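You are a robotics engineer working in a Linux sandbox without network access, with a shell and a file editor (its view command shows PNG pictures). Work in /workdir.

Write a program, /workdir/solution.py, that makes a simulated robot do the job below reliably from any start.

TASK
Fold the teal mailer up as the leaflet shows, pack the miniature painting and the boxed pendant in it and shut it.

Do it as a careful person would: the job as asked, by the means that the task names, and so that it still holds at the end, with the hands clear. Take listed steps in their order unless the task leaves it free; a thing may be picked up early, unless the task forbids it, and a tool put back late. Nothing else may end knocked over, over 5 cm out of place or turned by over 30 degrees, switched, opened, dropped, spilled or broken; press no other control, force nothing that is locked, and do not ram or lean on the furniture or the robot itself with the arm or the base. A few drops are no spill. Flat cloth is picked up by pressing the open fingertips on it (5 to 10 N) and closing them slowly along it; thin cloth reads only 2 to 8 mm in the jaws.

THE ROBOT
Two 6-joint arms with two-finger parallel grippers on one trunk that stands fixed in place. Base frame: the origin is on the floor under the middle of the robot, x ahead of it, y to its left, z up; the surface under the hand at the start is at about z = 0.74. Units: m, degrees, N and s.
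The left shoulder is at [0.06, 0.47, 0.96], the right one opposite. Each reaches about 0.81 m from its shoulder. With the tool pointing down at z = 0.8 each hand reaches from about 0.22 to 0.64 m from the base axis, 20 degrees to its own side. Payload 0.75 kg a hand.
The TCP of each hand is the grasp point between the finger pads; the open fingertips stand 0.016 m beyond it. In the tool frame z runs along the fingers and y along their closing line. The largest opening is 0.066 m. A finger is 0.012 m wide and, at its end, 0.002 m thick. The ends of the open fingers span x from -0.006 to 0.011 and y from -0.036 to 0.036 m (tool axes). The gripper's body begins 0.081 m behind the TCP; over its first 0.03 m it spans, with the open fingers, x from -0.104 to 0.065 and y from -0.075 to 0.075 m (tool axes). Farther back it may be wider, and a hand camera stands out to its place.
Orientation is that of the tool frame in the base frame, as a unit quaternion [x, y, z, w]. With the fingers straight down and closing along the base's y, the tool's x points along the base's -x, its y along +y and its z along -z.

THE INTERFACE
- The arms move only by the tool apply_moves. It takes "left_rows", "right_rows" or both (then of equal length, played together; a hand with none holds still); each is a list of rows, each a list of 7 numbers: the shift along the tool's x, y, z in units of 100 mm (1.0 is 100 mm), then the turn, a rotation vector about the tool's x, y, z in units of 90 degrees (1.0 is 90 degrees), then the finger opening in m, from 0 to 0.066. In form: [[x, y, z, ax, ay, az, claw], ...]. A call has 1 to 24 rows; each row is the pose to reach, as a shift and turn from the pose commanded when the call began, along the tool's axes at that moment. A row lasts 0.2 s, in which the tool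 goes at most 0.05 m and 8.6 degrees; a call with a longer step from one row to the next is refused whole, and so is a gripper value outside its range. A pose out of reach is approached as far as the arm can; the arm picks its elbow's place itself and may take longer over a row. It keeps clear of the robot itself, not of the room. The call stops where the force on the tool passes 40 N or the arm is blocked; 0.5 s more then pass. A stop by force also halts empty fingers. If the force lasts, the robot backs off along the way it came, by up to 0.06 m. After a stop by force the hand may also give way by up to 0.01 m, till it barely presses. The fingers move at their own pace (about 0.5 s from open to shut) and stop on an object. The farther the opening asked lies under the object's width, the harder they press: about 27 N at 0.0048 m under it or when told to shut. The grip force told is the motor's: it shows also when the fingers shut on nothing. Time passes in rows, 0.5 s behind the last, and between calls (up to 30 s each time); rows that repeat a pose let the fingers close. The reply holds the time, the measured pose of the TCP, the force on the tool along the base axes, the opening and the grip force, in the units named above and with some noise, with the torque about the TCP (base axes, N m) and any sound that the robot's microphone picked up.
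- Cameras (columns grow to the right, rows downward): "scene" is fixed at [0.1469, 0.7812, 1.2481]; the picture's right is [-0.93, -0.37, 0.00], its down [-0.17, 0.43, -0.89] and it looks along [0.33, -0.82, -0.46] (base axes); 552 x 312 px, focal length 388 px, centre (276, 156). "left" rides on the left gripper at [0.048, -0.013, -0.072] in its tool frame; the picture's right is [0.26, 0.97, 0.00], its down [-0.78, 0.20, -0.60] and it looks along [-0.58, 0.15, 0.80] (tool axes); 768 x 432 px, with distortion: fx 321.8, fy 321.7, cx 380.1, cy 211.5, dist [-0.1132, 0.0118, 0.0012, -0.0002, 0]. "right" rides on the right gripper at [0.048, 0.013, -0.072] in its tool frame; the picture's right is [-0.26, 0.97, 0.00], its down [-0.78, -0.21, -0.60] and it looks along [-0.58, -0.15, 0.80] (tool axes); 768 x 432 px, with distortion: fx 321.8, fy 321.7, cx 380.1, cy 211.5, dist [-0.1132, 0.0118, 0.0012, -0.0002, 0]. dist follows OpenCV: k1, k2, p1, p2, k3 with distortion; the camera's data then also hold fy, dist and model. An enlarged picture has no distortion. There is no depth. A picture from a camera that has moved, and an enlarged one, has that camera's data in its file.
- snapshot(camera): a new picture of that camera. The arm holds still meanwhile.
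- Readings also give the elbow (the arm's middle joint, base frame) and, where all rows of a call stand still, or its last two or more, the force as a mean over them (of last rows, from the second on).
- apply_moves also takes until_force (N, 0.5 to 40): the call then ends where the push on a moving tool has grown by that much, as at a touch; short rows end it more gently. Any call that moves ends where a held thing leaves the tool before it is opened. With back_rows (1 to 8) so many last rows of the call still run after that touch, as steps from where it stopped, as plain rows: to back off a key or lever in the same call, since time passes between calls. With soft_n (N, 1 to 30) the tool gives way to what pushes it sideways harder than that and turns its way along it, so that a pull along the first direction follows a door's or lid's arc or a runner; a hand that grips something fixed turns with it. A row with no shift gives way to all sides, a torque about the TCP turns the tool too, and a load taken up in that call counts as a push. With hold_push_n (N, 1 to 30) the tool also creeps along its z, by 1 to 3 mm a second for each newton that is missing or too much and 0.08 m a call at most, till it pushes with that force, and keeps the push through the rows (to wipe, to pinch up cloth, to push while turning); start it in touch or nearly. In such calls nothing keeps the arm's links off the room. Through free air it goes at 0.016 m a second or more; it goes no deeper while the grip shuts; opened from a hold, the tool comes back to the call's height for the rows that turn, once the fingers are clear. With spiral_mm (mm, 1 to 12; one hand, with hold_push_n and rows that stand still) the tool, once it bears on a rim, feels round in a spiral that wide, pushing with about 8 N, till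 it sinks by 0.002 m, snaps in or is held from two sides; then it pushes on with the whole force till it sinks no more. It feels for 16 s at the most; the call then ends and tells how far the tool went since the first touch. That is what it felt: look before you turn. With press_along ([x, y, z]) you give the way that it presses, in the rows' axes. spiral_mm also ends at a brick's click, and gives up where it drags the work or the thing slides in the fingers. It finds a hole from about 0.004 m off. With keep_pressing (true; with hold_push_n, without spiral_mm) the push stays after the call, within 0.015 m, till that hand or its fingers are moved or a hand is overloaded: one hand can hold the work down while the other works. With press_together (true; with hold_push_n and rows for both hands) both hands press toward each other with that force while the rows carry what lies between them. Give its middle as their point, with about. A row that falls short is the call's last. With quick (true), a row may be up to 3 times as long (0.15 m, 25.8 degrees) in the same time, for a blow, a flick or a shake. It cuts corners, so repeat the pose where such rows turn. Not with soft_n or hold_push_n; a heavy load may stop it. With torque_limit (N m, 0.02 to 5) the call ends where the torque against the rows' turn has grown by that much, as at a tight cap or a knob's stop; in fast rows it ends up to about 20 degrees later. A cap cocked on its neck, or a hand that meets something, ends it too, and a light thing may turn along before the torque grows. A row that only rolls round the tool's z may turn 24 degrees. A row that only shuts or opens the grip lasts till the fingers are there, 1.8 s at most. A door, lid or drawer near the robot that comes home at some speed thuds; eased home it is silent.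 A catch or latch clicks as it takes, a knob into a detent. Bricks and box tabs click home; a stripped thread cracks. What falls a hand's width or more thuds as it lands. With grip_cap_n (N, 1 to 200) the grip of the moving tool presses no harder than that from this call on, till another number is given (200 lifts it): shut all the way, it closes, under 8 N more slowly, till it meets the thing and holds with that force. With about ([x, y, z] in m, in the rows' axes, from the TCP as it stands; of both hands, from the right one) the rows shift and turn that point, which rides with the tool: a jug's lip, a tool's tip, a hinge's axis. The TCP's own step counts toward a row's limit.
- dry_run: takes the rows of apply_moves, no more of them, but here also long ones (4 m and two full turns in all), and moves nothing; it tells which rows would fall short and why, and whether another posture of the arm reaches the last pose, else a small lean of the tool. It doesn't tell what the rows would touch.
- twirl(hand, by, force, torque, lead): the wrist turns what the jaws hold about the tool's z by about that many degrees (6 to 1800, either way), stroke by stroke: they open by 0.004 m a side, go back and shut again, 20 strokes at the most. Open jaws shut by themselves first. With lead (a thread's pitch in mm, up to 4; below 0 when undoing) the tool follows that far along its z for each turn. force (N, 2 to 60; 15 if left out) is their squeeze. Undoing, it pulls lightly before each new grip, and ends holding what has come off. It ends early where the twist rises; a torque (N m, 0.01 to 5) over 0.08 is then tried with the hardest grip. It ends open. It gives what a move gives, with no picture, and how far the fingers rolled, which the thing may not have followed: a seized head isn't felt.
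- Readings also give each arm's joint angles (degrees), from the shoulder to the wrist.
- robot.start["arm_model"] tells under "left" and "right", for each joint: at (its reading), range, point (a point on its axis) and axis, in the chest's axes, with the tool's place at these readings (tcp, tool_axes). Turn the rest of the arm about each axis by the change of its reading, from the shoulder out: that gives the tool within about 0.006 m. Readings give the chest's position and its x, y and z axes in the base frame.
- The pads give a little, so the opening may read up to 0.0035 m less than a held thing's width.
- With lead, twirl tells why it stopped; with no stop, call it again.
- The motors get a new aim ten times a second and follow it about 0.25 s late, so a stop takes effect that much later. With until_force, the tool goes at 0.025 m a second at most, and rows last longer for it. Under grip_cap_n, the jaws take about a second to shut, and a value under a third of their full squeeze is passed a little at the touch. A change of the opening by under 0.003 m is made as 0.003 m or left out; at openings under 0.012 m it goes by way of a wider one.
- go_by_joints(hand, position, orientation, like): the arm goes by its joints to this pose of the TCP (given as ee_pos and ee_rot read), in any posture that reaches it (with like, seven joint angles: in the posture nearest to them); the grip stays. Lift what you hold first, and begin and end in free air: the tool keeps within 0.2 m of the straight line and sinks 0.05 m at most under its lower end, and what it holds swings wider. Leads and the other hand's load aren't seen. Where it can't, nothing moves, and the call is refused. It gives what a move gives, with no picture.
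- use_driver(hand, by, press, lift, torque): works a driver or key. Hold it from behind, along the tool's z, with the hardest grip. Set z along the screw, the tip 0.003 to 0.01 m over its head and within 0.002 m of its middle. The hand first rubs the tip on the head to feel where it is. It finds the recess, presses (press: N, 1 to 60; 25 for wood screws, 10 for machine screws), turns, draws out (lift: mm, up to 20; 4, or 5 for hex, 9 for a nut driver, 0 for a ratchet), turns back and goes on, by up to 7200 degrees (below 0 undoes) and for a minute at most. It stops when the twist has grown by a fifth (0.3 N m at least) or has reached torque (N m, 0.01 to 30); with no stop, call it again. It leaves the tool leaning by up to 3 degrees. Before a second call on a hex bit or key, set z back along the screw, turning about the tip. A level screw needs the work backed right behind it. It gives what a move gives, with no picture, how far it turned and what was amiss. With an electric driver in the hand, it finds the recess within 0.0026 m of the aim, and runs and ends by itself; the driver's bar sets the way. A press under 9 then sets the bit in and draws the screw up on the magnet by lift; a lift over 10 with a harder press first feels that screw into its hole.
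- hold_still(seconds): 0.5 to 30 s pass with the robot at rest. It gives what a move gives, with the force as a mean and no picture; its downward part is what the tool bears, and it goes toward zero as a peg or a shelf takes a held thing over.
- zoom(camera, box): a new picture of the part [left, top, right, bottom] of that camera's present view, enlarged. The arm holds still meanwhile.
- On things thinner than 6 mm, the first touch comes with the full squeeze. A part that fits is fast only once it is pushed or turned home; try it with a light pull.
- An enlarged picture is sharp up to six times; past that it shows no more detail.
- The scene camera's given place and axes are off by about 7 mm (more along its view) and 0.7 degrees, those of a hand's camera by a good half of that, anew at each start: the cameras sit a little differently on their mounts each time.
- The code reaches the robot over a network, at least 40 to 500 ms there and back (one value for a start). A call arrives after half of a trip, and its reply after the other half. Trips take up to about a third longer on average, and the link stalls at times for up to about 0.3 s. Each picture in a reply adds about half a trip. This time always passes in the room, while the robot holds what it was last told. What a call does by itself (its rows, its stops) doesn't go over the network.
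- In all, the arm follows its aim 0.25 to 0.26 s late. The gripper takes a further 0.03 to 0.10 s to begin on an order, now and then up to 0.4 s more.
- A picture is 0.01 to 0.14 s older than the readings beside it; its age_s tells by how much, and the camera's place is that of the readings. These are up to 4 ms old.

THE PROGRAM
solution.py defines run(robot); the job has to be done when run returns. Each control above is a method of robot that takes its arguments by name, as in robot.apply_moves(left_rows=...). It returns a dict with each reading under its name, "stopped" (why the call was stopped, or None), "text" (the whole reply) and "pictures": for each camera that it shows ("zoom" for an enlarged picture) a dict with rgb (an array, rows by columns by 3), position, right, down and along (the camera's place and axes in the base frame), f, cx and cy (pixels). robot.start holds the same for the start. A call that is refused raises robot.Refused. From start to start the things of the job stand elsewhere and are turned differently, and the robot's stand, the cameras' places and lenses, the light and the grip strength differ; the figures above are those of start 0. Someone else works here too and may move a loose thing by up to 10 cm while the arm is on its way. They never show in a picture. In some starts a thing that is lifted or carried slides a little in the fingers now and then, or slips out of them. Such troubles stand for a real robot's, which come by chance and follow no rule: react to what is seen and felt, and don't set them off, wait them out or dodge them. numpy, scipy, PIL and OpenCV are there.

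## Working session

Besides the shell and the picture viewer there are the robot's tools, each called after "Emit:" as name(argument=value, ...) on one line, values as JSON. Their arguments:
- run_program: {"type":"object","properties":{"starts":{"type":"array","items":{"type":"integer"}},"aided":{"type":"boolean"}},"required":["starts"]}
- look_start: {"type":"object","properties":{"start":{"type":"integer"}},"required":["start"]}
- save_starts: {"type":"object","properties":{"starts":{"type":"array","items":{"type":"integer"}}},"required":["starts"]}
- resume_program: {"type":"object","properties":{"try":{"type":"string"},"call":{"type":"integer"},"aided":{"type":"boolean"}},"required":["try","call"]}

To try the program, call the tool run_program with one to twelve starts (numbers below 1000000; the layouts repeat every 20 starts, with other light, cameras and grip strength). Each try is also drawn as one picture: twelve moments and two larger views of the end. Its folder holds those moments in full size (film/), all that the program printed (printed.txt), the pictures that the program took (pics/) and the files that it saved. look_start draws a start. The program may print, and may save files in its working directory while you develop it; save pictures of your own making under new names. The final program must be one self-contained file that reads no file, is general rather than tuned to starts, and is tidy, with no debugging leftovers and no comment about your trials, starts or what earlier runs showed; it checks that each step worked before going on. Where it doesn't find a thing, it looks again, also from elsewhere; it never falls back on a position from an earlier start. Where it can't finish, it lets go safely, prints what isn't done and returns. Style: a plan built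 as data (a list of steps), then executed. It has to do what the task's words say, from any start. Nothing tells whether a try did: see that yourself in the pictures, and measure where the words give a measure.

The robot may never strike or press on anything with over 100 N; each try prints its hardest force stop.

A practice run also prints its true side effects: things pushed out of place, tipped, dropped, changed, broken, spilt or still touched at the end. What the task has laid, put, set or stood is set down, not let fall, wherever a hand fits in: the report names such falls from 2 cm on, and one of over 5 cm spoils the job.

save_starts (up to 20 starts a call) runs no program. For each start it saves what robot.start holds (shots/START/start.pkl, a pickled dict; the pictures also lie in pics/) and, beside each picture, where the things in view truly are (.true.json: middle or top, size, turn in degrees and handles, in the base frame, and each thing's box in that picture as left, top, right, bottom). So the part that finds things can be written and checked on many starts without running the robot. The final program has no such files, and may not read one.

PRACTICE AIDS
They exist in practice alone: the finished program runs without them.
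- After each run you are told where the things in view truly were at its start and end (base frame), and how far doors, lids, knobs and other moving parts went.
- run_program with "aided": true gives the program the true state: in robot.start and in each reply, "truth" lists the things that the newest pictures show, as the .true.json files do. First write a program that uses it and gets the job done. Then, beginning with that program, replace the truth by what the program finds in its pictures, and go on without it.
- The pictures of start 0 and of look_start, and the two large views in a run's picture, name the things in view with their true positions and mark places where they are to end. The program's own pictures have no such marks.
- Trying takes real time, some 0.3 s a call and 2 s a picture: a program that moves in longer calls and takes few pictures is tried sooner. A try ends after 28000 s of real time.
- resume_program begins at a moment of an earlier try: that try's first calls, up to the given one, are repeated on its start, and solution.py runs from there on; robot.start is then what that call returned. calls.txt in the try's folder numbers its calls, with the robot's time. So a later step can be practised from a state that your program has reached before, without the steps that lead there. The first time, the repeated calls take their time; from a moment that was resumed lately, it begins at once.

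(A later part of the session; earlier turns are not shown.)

```bash
cd /workdir && cat dev/aid.py; cat dev/s4.py
```

```text
import pickle, os
np.set_printoptions(suppress=True, precision=4, linewidth=200)
DQ6={'left':np.radians([1.27,0.25,-0.45,-2.35,1.64,1.58]),'right':np.radians([1.89,0.75,-0.62,-4.5,-0.49,0.68])}
LOCAL=__name__=='sol'
class Box:
    m=1
    def __init__(s): s.centre=np.array([.35,0,TABLE]); s.yaw=-90; s.angle={}
    @property
    def axes(s): return yawed(s.yaw)*[s.m,1,1]
    def at(s,*p): return s.centre+s.along(*p)/1000
    def along(s,*v): return s.axes@np.array(v if len(v)==3 else v[0],float)
    def local(s,p): return s.axes.T@(p-s.centre)*1000
    def tool(s,az,back=0,aside=0,cam=1):
        """closing line along az; body leans `back` toward az and `aside` toward az+90; small camera toward az+90*cam"""
        x=np.array([0,cam,0.]); z=np.array([0,0,-1.])
        return s.axes@yawed(az)@turn([0,1,0],back)@turn([1,0,0],-aside)@np.c_[x,np.cross(z,x)*s.m,z]
    def lean(s,az,by,cam): return s.axes@turn(heading(az+90),by)@yawed(cam)@np.diag([1,-s.m,-1.])
class Job(Arms):
    def __init__(s,robot):
        s.log=[]; s.heard=''; s.calls=-1; s.box=Box(); s.truth={}; super().__init__(robot); s.holder=None; s.done=0
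        for h in s.hands.values(): h.offsets=DQ6[h.name]; h.restart(h.q)
        if s.reply['clock']>1 and not LOCAL:
            S=pickle.load(open('/workdir/state.pkl','rb')); [s.hands[k].__dict__.update(v) for k,v in S['hands'].items()]; s.box.__dict__.update(S['box']); s.holder=s.hands.get(S['holder']); s.done=S['done']; s.calls=S['calls']-1; s.truth=S['truth']; s.take(s.reply)
        s.see()
    def take(s,r):
        super().take(r); s.calls+=1; s.truth.update({t['name'].replace('teal mailer ',''):t for t in r.get('truth',[])})
        extra=[x for x in r['text'].split('\n') if x and not x.startswith(('left_','right_','chest','clock','stops so far')) and 'joints allow' not in x]
        s.heard+=' '.join(x for x in extra if x.startswith('heard'))
        if extra and 'times; it has' not in extra[0]: print('NOTE',extra)
        s.log.append({k:v for k,v in r.items() if k!='pictures'})
    def mark(s,done):
        s.done=done; pickle.dump(dict(hands={k:h.__dict__ for k,h in s.hands.items()},box=s.box.__dict__,holder=s.holder and s.holder.side,done=done,calls=s.calls,truth=s.truth),open(f'state{done}.pkl','wb')); pickle.dump(s.log,open('log.pkl','wb')); print(f'== step {done} done, call {s.calls}, t {s.reply["clock"]:.0f}',s.angles())
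    def see(s):
        m=s.truth['teal mailer']; s.box.centre=np.array([*m['centre'][:2],TABLE]); s.box.yaw=m['yaw']; s.box.angle={n:t['now'] for n,t in s.truth.items() if 'now' in t}
    def now(s,n): return s.truth[n]['now']
    def angles(s,only=None):
        T=s.truth; m=T['teal mailer']
        return f"{np.round(np.array(m['centre'][:2])*1000)} y{m.get('yaw'):.0f} t{m.get('tilt')} "+' '.join(f"{''.join(w[0] for w in n.split())}={t['now']:.0f}" for n,t in sorted(T.items()) if 'now' in t and abs(t['now'])>1.5 and (only is None or any(o in n for o in only)))
    def rep(s,h,tag='',only=None):
        B=s.box; print('  ',tag,'aim',B.local(h.aim()).round(),'err',(B.local(h.tip())-B.local(h.aim())).round(1),'g',round(h.opening*1000),'push',(B.axes.T@h.push).round(1),'felt',(B.axes.T@h.felt).round(),s.angles(only))
    def chk(s,t,d=0):
        if LOCAL:
            s.robot.report(t)
            if d: s.robot.draw(t)
    def pic(s,cam='scene',box=None):
        s.calls+=1
        r=s.robot.zoom(camera=cam,box=box) if box else s.robot.snapshot(camera=cam); s.truth.update({t['name'].replace('teal mailer ',''):t for t in r.get('truth',[])})
    def snap(s,tag):
        if LOCAL: return
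        P=s.reply.get('pictures',{}); out=dict(q={k:h.q for k,h in s.hands.items()},opening={k:h.opening for k,h in s.hands.items()},pics={}); T={}
        for cam in ('scene','left','right'):
            s.calls+=1; r=s.robot.zoom(camera=cam,box=[170,60,450,260]) if cam=='scene' else s.robot.snapshot(camera=cam)
            out['pics'][cam]=next(iter(r['pictures'].values())); T.update({t['name'].replace('teal mailer ',''):t for t in r.get('truth',[])})
        s.truth.update(T); out['truth']=dict(s.truth); out['fresh']=list(T); pickle.dump(out,open(f'snap{tag}.pkl','wb'))
def rim(hinge, axis, point, deg):
    return hinge + turn(axis, deg) @ (np.array(point, float) - hinge)

class Work(Job):
    def press(self, hand, x, y, R, force=22, high=60):
        B = self.box; hand.finger = 0
        self.fly((hand, B.at(x, y, high), R, 0.0))
        self.fly((hand, B.at(x, y, 12)))
        self.go(hand, (B.at(x, y, 3),), speed=0.005)
        self.go(hand, (None, None, None, [0, 0, -force]), rest=1)
        self.holder = hand
    def unpress(self, rise=0.07):
        hand = self.holder; self.holder = None
        self.go(hand, (None,), (hand.aim() - hand.goal[1][:, 2] * rise,))
    def braced(self, hand, *stops, share=0.7, **k):
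        rows = hand.path(stops, **k); H = self.holder
        if H is None: return self.play({hand: rows})
        self.play({hand: rows, H: [(H.aim(), H.goal[1], H.gap, np.r_[-share * r[3][:2], H.push[2]]) for r in rows]})
    def catch(self, hand, edge, az, R, push, over=True):
        B = self.box; out = heading(az); edge = np.array([*edge, 0.]); hand.finger = int(np.sign(R[:, 1] @ B.along(out)))
        if over: self.fly((hand, B.at(edge + 7 * out + [0, 0, 40]), R, OPEN))
        self.fly((hand, B.at(edge + 7 * out + [0, 0, 6])))
        self.go(hand, (B.at(edge + 7 * out + [0, 0, -1]), None, None, [0, 0, -3]), speed=0.003)
        self.braced(hand, (B.at(edge + [0, 0, -1]), None, None, B.along(push) * min(1, 5 / np.linalg.norm(push)) + [0, 0, -3]), (None, None, None, B.along(push) + [0, 0, -4]))
    def drag(self, x, y, yaw):
        B = self.box; L, R = self.hands[-1], self.hands[1]
        for k in range(2):
            self.see(); c0, y0 = B.centre.copy(), B.yaw
            if np.hypot(x - c0[0], y - c0[1]) < 0.006 and abs(yaw - y0) < 2.5: break
            spots = {h: np.array([118. * h.side, 0, 3]) for h in (L, R)}
            T = {h: yawed(-90 - y0) @ B.tool(90 - 90 * h.side, 20, 0, -h.side) for h in spots}
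            for z in (60, 12): self.fly(*[(h, B.at(p + [0, 0, z]), T[h], 0.0) for h, p in spots.items()])
            self.play({h: h.path([(B.at(p),), (None, None, None, [0, 0, -12])], 0.005, rest=1) for h, p in spots.items()})
            def at(p, t): return c0 + (np.array([x, y, TABLE]) - c0) * t + yawed(y0 + (yaw - y0) * t) @ p / 1000
            def ff(p, t): d = at(p, t) - at(p, t - .01); return d / np.linalg.norm(d) * 5.3 + [0, 0, -12]
            self.play({h: h.path([(at(p, t), None, None, ff(p, t)) for t in np.linspace(0, 1, 6)] + [(None, None, None, [0, 0, -12])], 0.012) for h, p in spots.items()})
            for h in spots: self.rep(h, 'drag')
            self.play({h: h.path([(None,), (h.aim() + [0, 0, .06],)]) for h in spots}); self.chk('drag')
        self.see()
    def sweep(self, hand, stop, angles, name, gain=0.6):
        extra = np.zeros(3); out = ''
        for a in angles:
            p, R, gap, push = stop(a)
            self.braced(hand, (p, R, gap, push + extra), speed=0.006)
            m = hand.missing_push(); extra = np.clip(extra + gain * m, -10, 10)
            out += f" | {a:.0f}>{self.now(name):.0f} {(yawed(self.box.yaw).T@(hand.push-m))[1:].round(1)} e{(self.box.local(hand.tip())-self.box.local(hand.aim()))[1:].round()}"
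        print(out)
    def front1(self):
        B = self.box; L, R = self.hands[-1], self.hands[1]; hinge, axis = np.array([0, -51.4, 1.5]), [-1, 0, 0]
        self.fly((R, B.at(120, -40, 120), B.tool(270, 0, 0, -1), OPEN))
        self.press(L, -6, 22, B.lean(131, 36, 5)); self.rep(L, 'hold'); self.chk('hold'); self.see()
        way = heading(100)
        self.catch(R, (32, -110.3), 270, B.tool(270, 4, 0, -1), 13 * way); self.rep(R, 'caught'); self.chk('catch', 1)
        for a in (8, 16, 22, 28):
            self.braced(R, (B.at(rim(hinge, axis, [32, -110.3, -1], a)), None, None, B.along(way) * np.interp(a, [20, 40], [13, 10])), speed=0.004); self.rep(R, a)
        self.braced(R, (B.at(rim(hinge, axis, [32, -110.3, -1], 20)),), (B.at(32, -120, 12),), speed=0.005); self.chk('pass 1')
    def front2(self):
        B = self.box; L, R = self.hands[-1], self.hands[1]; hinge, axis = np.array([0, -51.4, 1.5]), [-1, 0, 0]
        self.see(); a0 = B.angle['front wall']
        if a0 < 6: raise Trouble('no set')
        self.go(R, (B.at(32, -118, 3),), speed=0.005)
        edge = lambda a: rim(hinge, axis, [32, -110.3, 0], a)
        over = edge(a0)[2] - 3
        def stop(a):
            p = edge(a) - [0, 0, over] if a < 90 else rim(hinge, axis, [32, -51.4 - 57 + over, 0], a)
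            h = np.interp(a, [a0, a0 + 10, 45, 60, 90, 150], [2, 6, 6, 5, 4.5, 2])
            return B.at(p), B.tool(270, np.interp(a, [60, 90], [4, 0]), np.interp(a, [45, 100], [0, 20]), -1), np.interp(a, [80, 110], [OPEN, .03]), B.along(0, h, 0)
        for a in np.arange(a0, 56, 10): self.braced(R, stop(a), speed=0.005); self.rep(R, round(a))
        self.sweep(R, stop, list(range(65, 140, 10)) + [141, 144], 'front wall'); self.dwell(6); self.rep(R, 'top'); self.chk('top', 1)
        self.braced(R, *[stop(a)[:3] for a in (130, 110, 90, 75)], speed=0.01); self.go(R, (R.aim() + B.along(0, -.01, .05),)); self.chk('back')
    def dwell(self, t): self.take(self.robot.hold_still(seconds=t))
    def wing_stop(self, a, h, over=15):
        B = self.box; hinge, axis = np.array([0, 51.6, 1.5]), [1, 0, 0]
        p = rim(hinge, axis, [97, 196.8, 0], a) - [0, 0, over] if a < 90 else rim(hinge, axis, [97, 196.8 - over, 0], a)
        return B.at(p), B.tool(np.interp(a, [10, 70], [70, 90]), np.interp(a, [0, 25, 50, 90], [6, 10, 10, 0]), -np.interp(a, [20, 90], [12, 25]), 1), OPEN, B.along(heading(np.interp(a, [20, 70], [248, 262]))) * h
    def back1(self):
        B = self.box; L, R = self.hands[-1], self.hands[1]; hinge, axis = np.array([0, 51.6, 1.5]), [1, 0, 0]
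        self.unpress(); self.see()
        self.fly((R, B.at(160, 0, 150)))
        self.press(L, -2, -4, B.lean(220, 4, 124), high=80); self.rep(L, 'hold'); self.chk('hold'); self.see()
        way = heading(248); self.fly((R, B.at(150, 170, 90), B.tool(70, 6, -12, 1), OPEN))
        self.catch(R, (95, 197.5), 70, B.tool(70, 6, -12, 1), 9 * way); self.rep(R, 'caught'); self.chk('catch', 1)
        for a in (8, 16, 22, 28):
            self.braced(R, (B.at(rim(hinge, axis, [95, 197.5, -1], a)), None, None, B.along(way) * 9), speed=0.006); self.rep(R, a)
        self.dwell(2); self.rep(R, 'dwell')
        self.braced(R, (B.at(rim(hinge, axis, [95, 197.5, -1], 14)), None, None, B.along(way) * 4), (B.at(100, 206, 25),), speed=0.008); self.rep(R, 'off'); self.chk('pass 1')
    def back2(self):
        B = self.box; L, R = self.hands[-1], self.hands[1]
        self.see(); a0 = B.angle['back wall'] + .6 * B.angle['lid']; over = min(15, 147 * sin(a0))
        self.catch(R, (97, 196.8), 70, B.tool(70, 6, -12, 1), 4 * heading(248), over=False); self.rep(R, 'caught')
        for a in np.r_[15, 25:80:10]: self.braced(R, self.wing_stop(a, np.interp(a, [15, 30, 45, 75], [5, 5, 3, 1.5]), np.interp(a, [45, 65], [over, 15])), speed=0.008); self.rep(R, round(a))
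        self.chk('up', 1)
        self.braced(R, *[self.wing_stop(a, 0) for a in (60, 45, 33)], speed=0.015); self.rep(R, 'off')
    def back3(self):
        B = self.box; L, R = self.hands[-1], self.hands[1]
        self.unpress(0.09); self.see()
        self.fly((L, B.at(-122, -12, 100), B.lean(168, 39, 43)))
        self.press(L, -122, -12, B.lean(168, 39, 43), high=50); self.rep(L, 'hold'); self.chk('hold'); self.see()
        for a in list(range(45, 140, 14)) + [138, 144, 150]: self.braced(R, self.wing_stop(a, np.interp(a, [45, 60, 120, 145], [1, 1.3, 1, .5])), speed=0.012); self.rep(R, round(a))
        self.dwell(6); self.chk('top', 1)
        self.braced(R, *[self.wing_stop(a, 0) for a in (130, 115, 100, 88, 78)], speed=0.015); self.go(R, (R.aim() + B.along(.05, 0, .04),)); self.chk('back')
    def ear(self, side, front):
        B = self.box; B.m = side; H = self.hands[side]; H.finger = 0; self.see(); sg = -1 if front else 1
        name = f"{HAND_OF[side]} {'front' if front else 'back'} ear"; phi = B.angle['front wall' if front else 'back wall']
        A, Z = np.array([[(25, 47, -11), (-25, 49, -117)], [(-20, 44, -79), (3, 43, -160)]][front], float)
        u = np.array([0, sg * cos(phi), sin(phi)]); n = np.array([0, -sg * sin(phi), cos(phi)]); X = np.array([1., 0, 0])
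        def stop(a, off=0, force=0):
            out = sin(a) * X - cos(a) * n
            p = np.array([85, 51.5 * sg, 1.5]) + 15 * u + 37 * (cos(a) * X + sin(a) * n) + out * (off + np.interp(a, [0, 40, 80, 152], [[6, 4, 4, 6], [8, 5, 4, 6]][front]))
            return B.at(p), B.lean(*(A + (Z - A) * min(a, 152) / 152)), 0.0, -B.along(out) * force
        p, R, *_ = stop(0, 9)
        self.fly((H, B.at(200, 0, 110), R, 0.0)); self.fly((H, p + B.along(.045, .002 * sg, .035))); self.fly((H, p)); self.rep(H, 'at', [name]); self.chk('at')
        self.go(H, stop(0, 0, 1), *[stop(a, 0, 2) for a in range(15, 76, 15)], speed=0.008); self.rep(H, 75, [name])
        self.go(H, *[stop(a, 0, 1.8) for a in range(90, 151, 15)], stop(154, 0, 1.8), speed=0.008); self.rep(H, 154, [name, 'wall']); self.chk('top', front)
        self.dwell(6); self.pic(HAND_OF[side]); self.rep(H, 'dwell', [name])
        self.go(H, *[stop(a, 2) for a in (130, 110, 90)], stop(80, 5), (B.at(150, 10 * sg, 70),), speed=0.015); self.chk('out'); self.pic(HAND_OF[side])
    def hold(self, side):
        """the hand other than `side` holds the base"""
        B = self.box; B.m = side; H = self.hands[-side]
        old = self.holder
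        if old: self.unpress(0.09)
        self.fly((self.hands[side], B.at(230, -10, 130)))
        self.see(); R = B.lean(215, 10, 91)
        self.fly((H, B.at(-190, -15, 130), R, 0.0)); self.fly((H, B.at(-56, -14, 90)))
        self.press(H, -46, -10, R, high=70); self.rep(H, 'hold'); self.chk('hold', 1)
    def side1(self, side):
        B = self.box; B.m = side; H = self.hands[side]; self.see(); hinge, axis = np.array([149, 0, 1.5]), [0, -1, 0]; N = [HAND_OF[side] + w for w in (' outer', ' wall top', ' inner')]
        R = B.tool(0, 7, -6, -1); way = heading(182)
        self.fly((H, B.at(215, -20, 100), R, OPEN))
        self.catch(H, (211, -26), 0, R, 9 * way); self.rep(H, 'caught', N); self.chk('catch')
        for a in (10, 20, 30, 40, 50):
            self.braced(H, (B.at(rim(hinge, axis, [211, -26, -1], a)), None, None, B.along(way) * np.interp(a, [25, 50], [9, 5])), speed=0.005); self.rep(H, a, N)
        self.chk('lifted', 1)
        self.braced(H, (B.at(rim(hinge, axis, [211, -26, -1], 30)), None, None, B.along(way) * 1), (B.at(222, -26, 25),), (B.at(235, -26, 60),), speed=0.01); self.chk('pass 1')
    def side2(self, side):
        B = self.box; B.m = side; H = self.hands[side]; self.see(); hinge, axis = np.array([88.3, 0, 1.5]), [0, -1, 0]; N = [HAND_OF[side] + w for w in (' outer', ' wall top', ' inner')]
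        Y = -4; T = lambda lean: B.tool(0, lean, -5, -1)
        H.finger = -int(np.sign(T(0)[:, 1] @ B.along(1, 0, 0)))
        self.fly((H, B.at(240, Y, 60), T(36), 0.0)); self.fly((H, B.at(230, Y, 16))); self.fly((H, B.at(224, Y, 6))); self.chk('low')
        def stop(a, r, lean, f): return B.at(rim(hinge, axis, [88.3 + r, Y, -1], a)), T(lean), 0.0, B.along(-1, 0, .3) * f
        self.braced(H, (B.at(207, Y, 6), None, None, B.along(-1, 0, 0)), speed=0.005); self.rep(H, 'under', N)
        for a, r, lean in ((10, 116, 38), (20, 113, 42), (40, 110, 45), (60, 104, 45), (75, 92, 42), (88, 80, 38)):
            self.braced(H, stop(a, r, lean, 2), speed=0.01); self.rep(H, a, N)
        self.chk('up', 1)
    def straighten(self, side, front):
        B = self.box; B.m = side; H = self.hands[side]; H.finger = 0; self.see(); sg = -1 if front else 1
        if front:
            self.fly((H, B.at(190, -30, 90), B.lean(-20, 44, -79), 0.0)); self.fly((H, B.at(135, -85, 50))); self.fly((H, B.at(76, -82, 28))); self.chk('at')
            self.go(H, (B.at(76, -59, 28), None, None, B.along(0, 2, 0)), speed=0.006, rest=1); self.rep(H, 'pushed', ['t wall', 'k wall']); self.chk('pushed', 1)
            self.go(H, (B.at(76, -80, 28),), (B.at(150, -85, 60),), speed=0.015); self.chk('out')
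        else:
            p, R, *_ = self.wing_stop(62, 0); H.finger = int(np.sign(R[:, 1] @ B.along(0, 1, 0)))
            self.fly((H, B.at(200, 60, 130), R, OPEN)); self.fly((H, p + B.along(.05, 0, .02))); self.fly((H, p)); self.chk('at')
            self.go(H, self.wing_stop(78, .3), self.wing_stop(91, .5), speed=0.012, rest=1); self.rep(H, 'pushed', ['t wall', 'k wall']); self.chk('pushed', 1)
            self.go(H, self.wing_stop(75, 0), (self.wing_stop(75, 0)[0] + B.along(.06, 0, .03),), speed=0.02); self.chk('out')
    def side3(self, side):
        B = self.box; B.m = side; H = self.hands[side]; N = [HAND_OF[side] + w for w in (' outer', ' wall top', ' inner')] + ['t wall', 'k wall']
        Y = -4; T = lambda lean: B.tool(0, lean, -np.interp(lean, [5, 30], [23, 3]), -1)
        def stop(psi, r, lean, f, gap=None):
            d = np.array([-sin(psi), 0, cos(psi)]); out = np.array([cos(psi), 0, sin(psi)]); top = np.clip(psi - 30, psi / 3, 90)
            p = np.array([88.3, Y, 60.4]) + 7 * np.array([-sin(top), 0, cos(top)]) + r * d + 2.5 * out
            if gap is None: gap = min(OPEN, (90.5 - p[0]) / cos(lean) / 1000)
            return B.at(p), T(lean), gap, -B.along(out) * f
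        for k in ((35, 12, 36, 5, .012), (50, 10, 33, 8, .018), (70, 10, 28, 9, .024), (90, 11, 24, 9), (105, 13, 21, 8), (118, 17, 18, 6), (133, 30, 12, 3.5), (145, 42, 6, 2), (152, 50, 1, 1)):
            self.braced(H, stop(*k), speed=0.006); self.rep(H, k[0], N)
            if k[0] in (90, 152): self.chk(k[0], 1)
            if k[0] == 133: old = self.holder; self.unpress(0.09); self.fly((old, B.at(-200, -20, 130)))
        H.finger *= -1
    def seat(self, side):
        B = self.box; B.m = side; H = self.hands[side]; N = [HAND_OF[side] + w for w in (' outer', ' wall top', ' inner')] + ['t wall', 'k wall']
        Y = -4; R = B.tool(0, 0, -23, -1); outer = int(np.sign(R[:, 1] @ B.along(1, 0, 0)))
        for attempt in range(3):
            if attempt:
                H.finger = 0; self.see(); self.fly((H, B.at(85, -25, 80), R, .04)); self.go(H, (B.at(85, -8, 45),), (B.at(85, Y, 14),), speed=0.015)
            H.finger = outer; self.heard = ''
            for k in range(6):
                self.go(H, (B.at(90, Y, 11 - min(k, 2)), R, 0.0), rest=3); self.rep(H, 'squeezed', N)
                if H.opening < .012: break
                self.go(H, (None, None, H.opening + .004), rest=1); self.rep(H, 'eased', N)
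            else: raise Trouble('jam')
            p = H.tip(); p[2] = max(p[2] - .006, TABLE + .008)
            self.go(H, (p, None, None, [0, 0, -10]), speed=0.002, rest=3, grip_cap_n=9); self.rep(H, 'slid', N)
            H.finger = 0; H.gap = .009; H.goal = (H.pose()[0], H.goal[1])
            self.go(H, (None, None, 0.02), (None, None, .04), rest=1, grip_cap_n=200); self.rep(H, 'opened', N)
            self.chk('pre'); self.go(H, (B.at(86, -8, 45),), (B.at(88, -25, 80),), speed=0.015); self.see(); self.chk('up')
            self.fly((H, B.at(88, -20, 80), B.tool(90, -22, 0, 1), 0.0)); self.fly((H, B.at(83, -5, 76)))
            self.go(H, (B.at(83, -4, 64),), speed=0.004); self.rep(H, 'on', N)
            self.go(H, (None, None, None, [0, 0, -17]), rest=2); self.rep(H, 17, N)
            self.go(H, (None,), (H.aim() + B.along(0.005, -.02, .03),)); self.chk('seated')
            if 'click' in self.heard or LOCAL and attempt: return
        raise Trouble('no click')
    def wing(self, side):
        B = self.box; B.m = side; H = self.hands[side]; G = self.hands[-side]; N = ['lid']; self.see()
        self.fly((H, B.at(230, 0, 170)))
        R = B.tool(0, 0, -17, 1); G.finger = 0
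        self.fly((G, B.at(-130, -40, 150), R, 0.05)); self.fly((G, B.at(-9, -24, 90))); self.fly((G, B.at(-9, -3, 12)))
        self.go(G, (B.at(-9, 0, 3),), speed=0.005); self.go(G, (None, None, None, [0, 0, -24]), rest=1); self.holder = G; self.rep(G, 'hold', N); self.chk('hold'); self.see()
        yl = 51.6 + 58.8 * cos(B.angle['back wall']) + 52 * cos(B.angle['back wall'] + B.angle['lid'])
        R = B.tool(90, 0, -72, 1); H.finger = -int(np.sign(R[:, 1] @ B.along(0, 1, 0)))
        def stop(a, f=3., r=44):
            out = np.array([sin(a), cos(a), 0]); flex = np.interp(a, [0, 15, 90, 120], [0, -7, 0, 2]) * f / 3
            p = np.array([77.2 + r * cos(a), yl + flex - r * sin(a) + np.interp(a, [0, 20, 60, 90], [4, 2, 2, 0]), 112]) + 1.5 * out
            return B.at(p), R, min(OPEN, (yl + np.interp(a, [90, 120], [25, 4]) - p[1]) / 1000), -B.along(out * [1, a < 90, 1]) * f
        self.fly((H, B.at(170, yl + 14, 125), R, OPEN)); self.fly((H, B.at(119, yl + 14, 112))); self.chk('at')
        for a in (0, 15, 35, 55, 75, 95, 115, 135): self.braced(H, stop(a), speed=0.008); self.rep(H, a, N)
        self.chk('135', 1)
        gap = 3 + 52 * sin(23)
        self.go(H, (B.at(24, yl + 2 - gap, 112), None, gap / 1000), speed=0.008); self.rep(H, 'pinched', N)
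        self.go(H, (B.at(26, yl - 6, 112), None, 0.007), speed=0.005, rest=6); self.rep(H, 'pinched', N); self.chk('pinched', 1)
        self.go(H, (B.at(26, yl - 26, 112), None, .04), (B.at(28, yl - 40, 112), None, OPEN), speed=0.006); self.go(H, (B.at(58, yl - 57, 112),), speed=0.006); self.rep(H, 'free', N)
        self.go(H, (B.at(130, yl - 57, 125),)); self.rep(H, 'off', N); self.chk('off')
        self.go(G, (None,), (B.at(-9, -24, 90),), (B.at(-60, -50, 150),)); self.holder = None; self.chk('out')
    def pack(self, side, name, x):
        B = self.box; B.m = 1; H = self.hands[side]; H.finger = 0; self.see(); t = self.truth[name]
        self.fly((self.hands[-side], B.at(-230 * side, -10, 170)))
        R = B.tool(0, 0, -19, 1); c = np.array([*t['centre'][:2], TABLE + .006])
        options = [yawed(t['yaw'] - B.yaw + k) @ R for k in (0, 180)]
        P = min(options, key=lambda P: abs(inverse(side, c - P @ TIP, P)[5] - inverse(side, B.at(x, 0, 30), R)[5]))
        self.fly((H, c + [0, 0, .1], P, OPEN)); self.fly((H, c + [0, 0, .03])); self.go(H, (c,), speed=0.008)
        H.squeeze = 0.008; self.go(H, (None, None, 0.051), rest=2); self.rep(H, 'grip', ['x']); self.chk('grip')
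        self.go(H, (c + [0, 0, .09],), speed=0.02); self.fly((H, B.at(x * 2 + 60 * side, -70, 110), R)); self.fly((H, B.at(x, -30, 95))); self.fly((H, B.at(x, -4, 78))); self.chk('over')
        self.go(H, (B.at(x, -3, 50),), (B.at(x, 3, 20),), speed=0.015); self.go(H, (B.at(x, 3, 9),), speed=0.004, rest=1); self.rep(H, 'down', ['x']); self.chk('down', 1)
        H.squeeze = 0; self.go(H, (None, None, 0.058), rest=2)
        self.go(H, (B.at(x, 0, 35),), (B.at(x, -25, 95),), (B.at(x + 60 * side, -50, 140),), speed=0.02); self.chk('out'); t = self.truth[name]; print(B.local(np.array(t['centre'])), t['yaw'] - B.yaw)
    def track(self, H, stops, N, gain=0.7, speed=0.008):
        extra = np.zeros(3)
        for tag, (p, R, gap, push) in stops:
            self.braced(H, (p, R, gap, push + extra), speed=speed, share=.4); self.rep(H, tag, N); extra = np.clip(extra + gain * H.missing_push(), -4, 4)
            if np.linalg.norm(H.tip() - H.aim()) > .016: raise Trouble('blocked')
    def tuck(self, side):
        B = self.box; B.m = side; H, G = self.hands[side], self.hands[-side]; self.see(); N = ['lid', 'tuck']
        R = B.tool(180, 45, 5, 1); G.finger = H.finger = 0; P = B.tool(90, 0, -22, -1)
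        self.fly((G, B.at(-200, -10, 110), R, OPEN), (H, B.at(150, 20, 250), P, .03)); self.see()
        bw, lid = B.angle['back wall'], B.angle['back wall'] + B.angle['lid']
        hinge = np.array([0, 51.6 + 58.8 * cos(bw), 1.5 + 58.8 * sin(bw)])
        def stop(a, r, gap, down=0):
            tilt = lid - 90 + min(5, a / 3); T = turn([1, 0, 0], a + tilt)
            return B.at(hinge + turn([1, 0, 0], tilt) @ [0, 0, 99.5] + T @ [5 + (r - 22) * .4, 0, r]), B.axes @ T @ B.axes.T @ P, gap, np.array([0, 0, -down])
        self.fly((H, *stop(0, 75, .03)[:3])); self.fly((H, *stop(0, 22, .03)[:3])); self.chk('at')
        H.squeeze = 0.004; self.go(H, stop(0, 22, .003), rest=3); self.rep(H, 'grip', N)
        for b in (30, 60, 87): self.go(H, *[stop(a, 22, .003, 4) for a in (b - 20, b - 10, b)]); self.rep(H, b, N)
        self.chk('rolled', 1); self.dwell(3)
        self.go(H, *[stop(a, 22, .003, 2) for a in (77, 67, 57)], stop(47, 22, .003)); H.squeeze = 0
        self.go(H, stop(47, 22, .02), rest=1); self.go(H, stop(47, 75, .02)); self.rep(H, 'off', N); self.chk('off')
    def wedge(self, a, t, lean, slack=0, f=0, r=44):
        B = self.box; bw = B.angle['back wall']; hinge = np.array([2, 51.6 + 58.8 * cos(bw), 1.5 + 58.8 * sin(bw)])
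        u = lambda a: np.array([0, -sin(a), cos(a)]); n = lambda a: np.array([0, cos(a), sin(a)])
        arm = r * u(a + t) + 1.5 * n(a + t); gap = (1.5 - arm @ n(a)) / cos(a - lean)
        return B.at(hinge + 99.5 * u(a) + arm), B.tool(90, -lean, -15, -1), min(OPEN, (gap + slack) / 1000), B.along(0, np.interp(a, [5, 19], [.15, -.05]), -1) * f
    def tuck2(self, side):
        B = self.box; B.m = side; H = self.hands[side]; self.see(); N = ['lid', 'tuck']; a0, t0 = B.angle['back wall'] + B.angle['lid'] - 90, B.angle['tuck flap']
        p, R, *_ = self.wedge(a0, t0, 0); H.finger = -int(np.sign(R[:, 1] @ B.along(0, 1, 0)))
        self.fly((H, p + B.along(0.01, 0, .05), R, OPEN)); self.fly((H, p + [0, 0, .008])); self.chk('at')
        self.track(H, [(k[:2], self.wedge(*k)) for k in ((2, 60, 0, 30, 1.5), (3, 80, 0, 15, 4), (5, 98, 0, 4, 5), (8, 108, 2, 0, 5))], N)
    def shut(self, side):
        B = self.box; B.m = side; H = self.hands[side]; N = ['lid', 'tuck']; bw = B.angle['back wall']; hinge = np.array([2, 51.6 + 58.8 * cos(bw), 1.5 + 58.8 * sin(bw)])
        u = lambda a: np.array([0, -sin(a), cos(a)]); n = lambda a: np.array([0, cos(a), sin(a)])
        self.track(H, [(k[:2], self.wedge(*k)) for k in ((16, 107, 6, 0, 5), (25, 106, 10, 0, 5), (35, 106, 15, 0, 5), (45, 107, 20, 0, 5), (54, 108, 25, 0, 5, 43), (60, 108, 27, 0, 5, 42), (68, 108, 27, 0, 5, 39))], N); self.chk('entry', 1); self.snap('entry')
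        p = H.aim() - H.finger * H.goal[1][:, 1] * H.gap; H.finger *= -1; s0 = (B.local(p) - hinge) @ u(68)
        on = lambda a, s, lean, f: (B.at(hinge + s * u(a) + 1.5 * n(a)), B.tool(90, -lean, -15, -1), OPEN, -B.along(n(a)) * f)
        self.track(H, [(k[0], on(*k)) for k in ((70, s0, 20, 3),)], N, speed=0.005)
        self.track(H, [(k[0], on(*k)) for k in ((77, s0, 8, 4), (85, s0, 4, 5), (90, s0, 2, 6))], N, speed=0.005)
        self.go(H, on(91, s0, 2, 10)); self.dwell(5); self.rep(H, 'pressed', N)
        self.chk('shut', 1); self.go(H, (None,), (H.aim() + [0, 0, .08],), speed=0.01); self.dwell(3); self.rep(H, 'off')
PLAN = [('drag', 0.355, 0.0, -90), ('front1',), ('front2',), ('back1',), ('back2',), ('back3',),
        ('ear', 1, 0), ('ear', 1, 1), ('hold', -1), ('ear', -1, 0), ('ear', -1, 1), ('straighten', -1, 1), ('straighten', -1, 0), ('side1', -1), ('side2', -1), ('side3', -1), ('seat', -1),
        ('hold', 1), ('side1', 1), ('side2', 1), ('side3', 1), ('seat', 1), ('wing', 1), ('wing', -1), ('pack', -1, 'miniature painting', -31), ('pack', 1, 'boxed pendant', 31), ('tuck', 1), ('tuck2', 1), ('shut', 1)]
UPTO = 29
def run(robot):
    w = Work(robot)
    try:
        if LOCAL and os.environ.get('FROM'): w.done = int(os.environ['FROM']); w.see(); exec(os.environ.get('PRE', ''))
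        for i, (name, *args) in enumerate(PLAN[:int(os.environ.get('TO', UPTO))]):
            if i >= w.done: getattr(w, name)(*args); i < 22 or w.snap(f'{i + 1}'); w.mark(i + 1)
    except Trouble as e: print('TROUBLE', e); w.mark(99)
```

```bash
cd /workdir && ls runs; ls runs/046* runs/047_start2; cat tmp/t8.py tmp/t7.py; cat tmp/lay.py; cat shots/2/pics/000_scene.true.json | head -80
```

```text
002_start10
003_start6
004_start6
005_start6
006_start6
007_start6
008_start6
009_start6
010_start6
011_start6
012_start6
013_start6
014_start6
015_start6
016_start6
017_start6
018_start6
019_start6
020_start6
021_start6
022_start6
023_start6
024_start6
025_start6
026_start6
027_start6
028_start6
029_start6
030_start6
031_start6
032_start6
033_start6
034_start6
035_start6
036_start6
037_start6
038_start6
039_start6
040_start6
041_start6
042_start6
043_start6
044_start6
045_start6
046_start6
047_start10
047_start13
047_start17
047_start2
047_start4
047_start9
runs/046_start6:
calls.txt
film
film.png
log.pkl
pics
printed.txt
snap27.pkl
snap28.pkl
snap29.pkl
snapentry.pkl
solution.py
state27.pkl
state28.pkl
state29.pkl

runs/047_start2:
cal.pkl
calls.txt
film
film.png
pics
printed.txt
solution.py
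exec(open('/workdir/dev/vt.py').read())
W={-1:[],1:[]}; BODY=[]
for f in ['runs/031_start6','runs/033_start6','runs/034_start6','runs/035_start6','runs/037_start6','runs/038_start6','runs/044_start6','runs/046_start6']:
    m=None
    for r in pickle.load(open(f+'/log.pkl','rb')):
        for t in r.get('truth',[]):
            if t['name']=='teal mailer': m=t
        if not m or 'left_ee_pos' not in r or abs(m['yaw']+90)>8: continue
        for n,s in SIDE.items():
            p=np.array(r[n+'_ee_pos']); R=Rot.from_quat(r[n+'_ee_rot']).as_matrix(); loc=lambda p: (p-[*m['centre'][:2],.74])@yawed(m['yaw'])*1000
            if abs(loc(p)[0])<240: 
                W[s].append((*loc(p-R[:,2]*WRIST),*loc(p),int(f[5:8])))
                for x,y,z in [(x,y,z) for x,y in((-.104,.022),(-.104,-.022),(.065,0),(0,.075),(0,-.075)) for z in(-.081,-.14)]:
                    b=loc(p+R@[x,y,z]); BODY.append((*b,*loc(p),int(f[5:8])))
W={s:np.array(w) for s,w in W.items()}; BODY=np.array(BODY)
def reach(s,c,yaw): return np.linalg.norm(W[s][:,:3]/1000@yawed(yaw).T+[*c,.74]-shoulder(s),axis=1)
for s in W:
    d=reach(s,(.355,0),-90); o=np.argsort(-d); seen=[]
    for i in o:
        if all(np.linalg.norm(W[s][i,:3]-W[s][j,:3])>40 for j in seen): seen.append(i); print(s,d[i].round(3),W[s][i].round())
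        if len(seen)>5: break
low=BODY[BODY[:,2]<105]; seen=[]
for b in low[np.argsort(low[:,1])]:
    if all(np.linalg.norm(b[:3]-a)>40 for a in seen): seen.append(b[:3]); print('body',b.round())
    if len(seen)>4: break
exec(open('/workdir/dev/vt.py').read())
DQ6={-1:np.radians([1.27,0.25,-0.45,-2.35,1.64,1.58]),1:np.radians([1.89,0.75,-0.62,-4.5,-0.49,0.68]),0:np.zeros(6)}
ims=[]
for f in sys.argv[1:]:
    S=pickle.load(open(f,'rb')); M=Thing('mailer',teal,3,mailer_parts(),True); T=S['truth']; m=T['teal mailer']; M.state[:3]=*m['centre'][:2],np.radians(m['yaw'])
    for n in M.names[1:]: M[n]=T[n]['now']
    true=M.state.copy(); V=[View(S['pics'][n],np.r_[DQ6[k],np.zeros(6)],H(k,S['q'].get(k))) for k,n in((0,'scene'),(-1,'left'),(1,'right'))]; t0=time.process_time()
    M.fit(V,np.full(19,1e-4),(20,12,6,3),slip=(.005,.6)); sp=M.fit(V,np.r_[.005,.005,.05,[.1]*16],(6,3),slip=(.005,.6))
    print(f,[f'{a}/{b}' for a,b in(M.evidence([v]) for v in V)],round(time.process_time()-t0,2),' '.join(f"{''.join(w[0] for w in n.split())}{np.degrees(true[3+i]):.0f}{np.degrees(M.state-true)[3+i]:+.1f}({np.degrees(sp[3+i]):.1f})" for i,n in enumerate(M.names[1:]) if sp[3+i]<.06))
    ims+=[overlay(M,v) for v in V]
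sheet(ims,3,600)
import sys; sys.path.insert(0,'dev')
from vis import *
ims=[]
for i in range(20):
    s=pickle.load(open(f'shots/{i}/start.pkl','rb')); acc=None
    for c in('left','right','scene'):
        p=s['pictures'][c]; im=rect(p,np.array([0,0,0.74]),-90,s=0.35,box=(-650,50,650,850))
        if acc is None: acc=im
        else:
            m=acc.sum(2)<170; acc[m]=im[m]
    acc=acc.copy()
    for x in range(100,850,100): cv2.line(acc,(0,int((850-x)*.35)),(12,int((850-x)*.35)),(255,0,0),1);cv2.line(acc,(222,int((850-x)*.35)),(232,int((850-x)*.35)),(255,0,0),1)
    cv2.putText(acc,str(i),(5,20),0,0.7,(255,255,0),2); ims.append(acc)
Image.fromarray(np.vstack([np.hstack(ims[k:k+4]) for k in range(0,20,4)])).save('tmp/a.png')
{"time_s": 0.0, "things": [{"name": "teal mailer", "centre": [0.333, 0.111, 0.741], "size": [0.176, 0.103, 0.003], "yaw": -152.0, "tilt": 0, "foot_top_z": [0.74, 0.743], "box": [224, 175, 314, 212]}, {"name": "miniature painting", "centre": [0.349, 0.415, 0.748], "size": [0.051, 0.076, 0.017], "yaw": -75.0, "tilt": 0, "foot_top_z": [0.74, 0.757], "box": [245, 257, 300, 293]}, {"name": "teal mailer inside", "top": [0.335, 0.108, 0.743], "size": [0.132, 0.076], "yaw": -152.0}, {"name": "boxed pendant", "centre": [0.291, -0.186, 0.749], "size": [0.052, 0.052, 0.018], "yaw": -80.0, "tilt": 0, "foot_top_z": [0.74, 0.758], "box": [265, 136, 287, 150]}, {"name": "teal mailer right back ear", "centre": [0.276, -0.009, 0.741], "handles": [[0.259, -0.014, 0.741]], "moves": "turns", "axis": [-0.47, 0.88, 0.0], "pivot": [0.297, -0.001, 0.741], "now": 0.0, "shut_open": [90.0, 0.0], "box": [275, 165, 301, 175]}, {"name": "teal mailer right lid wing", "centre": [0.322, -0.077, 0.741], "handles": [[0.308, -0.095, 0.741]], "moves": "turns", "axis": [-0.47, 0.88,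 0.0], "pivot": [0.34, -0.065, 0.741], "now": 0.0, "shut_open": [90.0, 0.0], "box": [253, 155, 278, 168]}, {"name": "teal mailer right outer wall", "centre": [0.229, 0.056, 0.741], "moves": "turns", "axis": [-0.47, 0.88, 0.0], "pivot": [0.256, 0.07, 0.741], "now": -0.0, "shut_open": [90.0, 0.0], "box": [289, 169, 335, 191]}, {"name": "teal mailer back wall", "centre": [0.372, 0.04, 0.741], "moves": "turns", "axis": [-0.88, -0.47, 0.0], "pivot": [0.358, 0.066, 0.741], "now": -0.0, "shut_open": [90.0, 0.0], "box": [214, 167, 286, 193]}, {"name": "teal mailer right wall top", "centre": [0.2, 0.041, 0.741], "moves": "turns", "axis": [-0.47, 0.88, 0.0], "pivot": [0.203, 0.042, 0.741], "now": -0.0, "shut_open": [90.0, 0.0], "box": [309, 169, 336, 184]}, {"name": "teal mailer right inner wall", "centre": [0.172, 0.026, 0.741], "handles": [[0.153, 0.016, 0.741]], "moves": "turns", "axis": [-0.47, 0.88, 0.0], "pivot": [0.197, 0.039, 0.741], "now": -0.0, "shut_open": [90.0, 0.0], "box": [311, 164, 340, 184]}, {"name": "teal mailer lid", "centre": [0.409, -0.03, 0.741], "moves": "turns", "axis": [-0.88, -0.47, 0.0], "pivot": [0.385, 0.014, 0.741], "now": -0.0, "shut_open": [90.0, 0.0], "box": [199, 156, 271, 182]}, {"name": "teal mailer left front ear", "centre": [0.391, 0.232, 0.741], "handles": [[0.408, 0.237, 0.741]], "moves": "turns", "axis": [0.47, -0.88, 0.0], "pivot": [0.37, 0.223, 0.741], "now": -0.0, "shut_open": [90.0, 0.0], "box": [228, 212, 261, 228]}, {"name": "teal mailer right front ear", "centre": [0.201, 0.131, 0.741], "handles": [[0.188, 0.12, 0.741]], "moves": "turns", "axis": [-0.47, 0.88, 0.0], "pivot": [0.22, 0.144, 0.741], "now": -0.0, "shut_open": [90.0, 0.0], "box": [314, 187, 341, 201]}, {"name": "teal mailer tuck flap", "centre": [0.444, -0.097, 0.741], "handles":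 [[0.453, -0.113, 0.741]], "moves": "turns", "axis": [-0.88, -0.47, 0.0], "pivot": [0.432, -0.074, 0.741], "now": -0.0, "shut_open": [90.0, 0.0], "box": [196, 151, 250, 168]}, {"name": "teal mailer front wall", "centre": [0.296, 0.183, 0.741], "moves": "turns", "axis": [0.88, 0.47, 0.0], "pivot": [0.309, 0.157, 0.741], "now": 0.0, "shut_open": [90.0, 0.0], "box": [247, 191, 330, 225]}, {"name": "teal mailer left back ear", "centre": [0.466, 0.091, 0.741], "handles": [[0.479, 0.103, 0.741]], "moves": "turns", "axis": [0.47, -0.88, 0.0], "pivot": [0.447, 0.079, 0.741], "now": 0.0, "shut_open": [90.0, 0.0], "box": [198, 183, 224, 198]}]}
```

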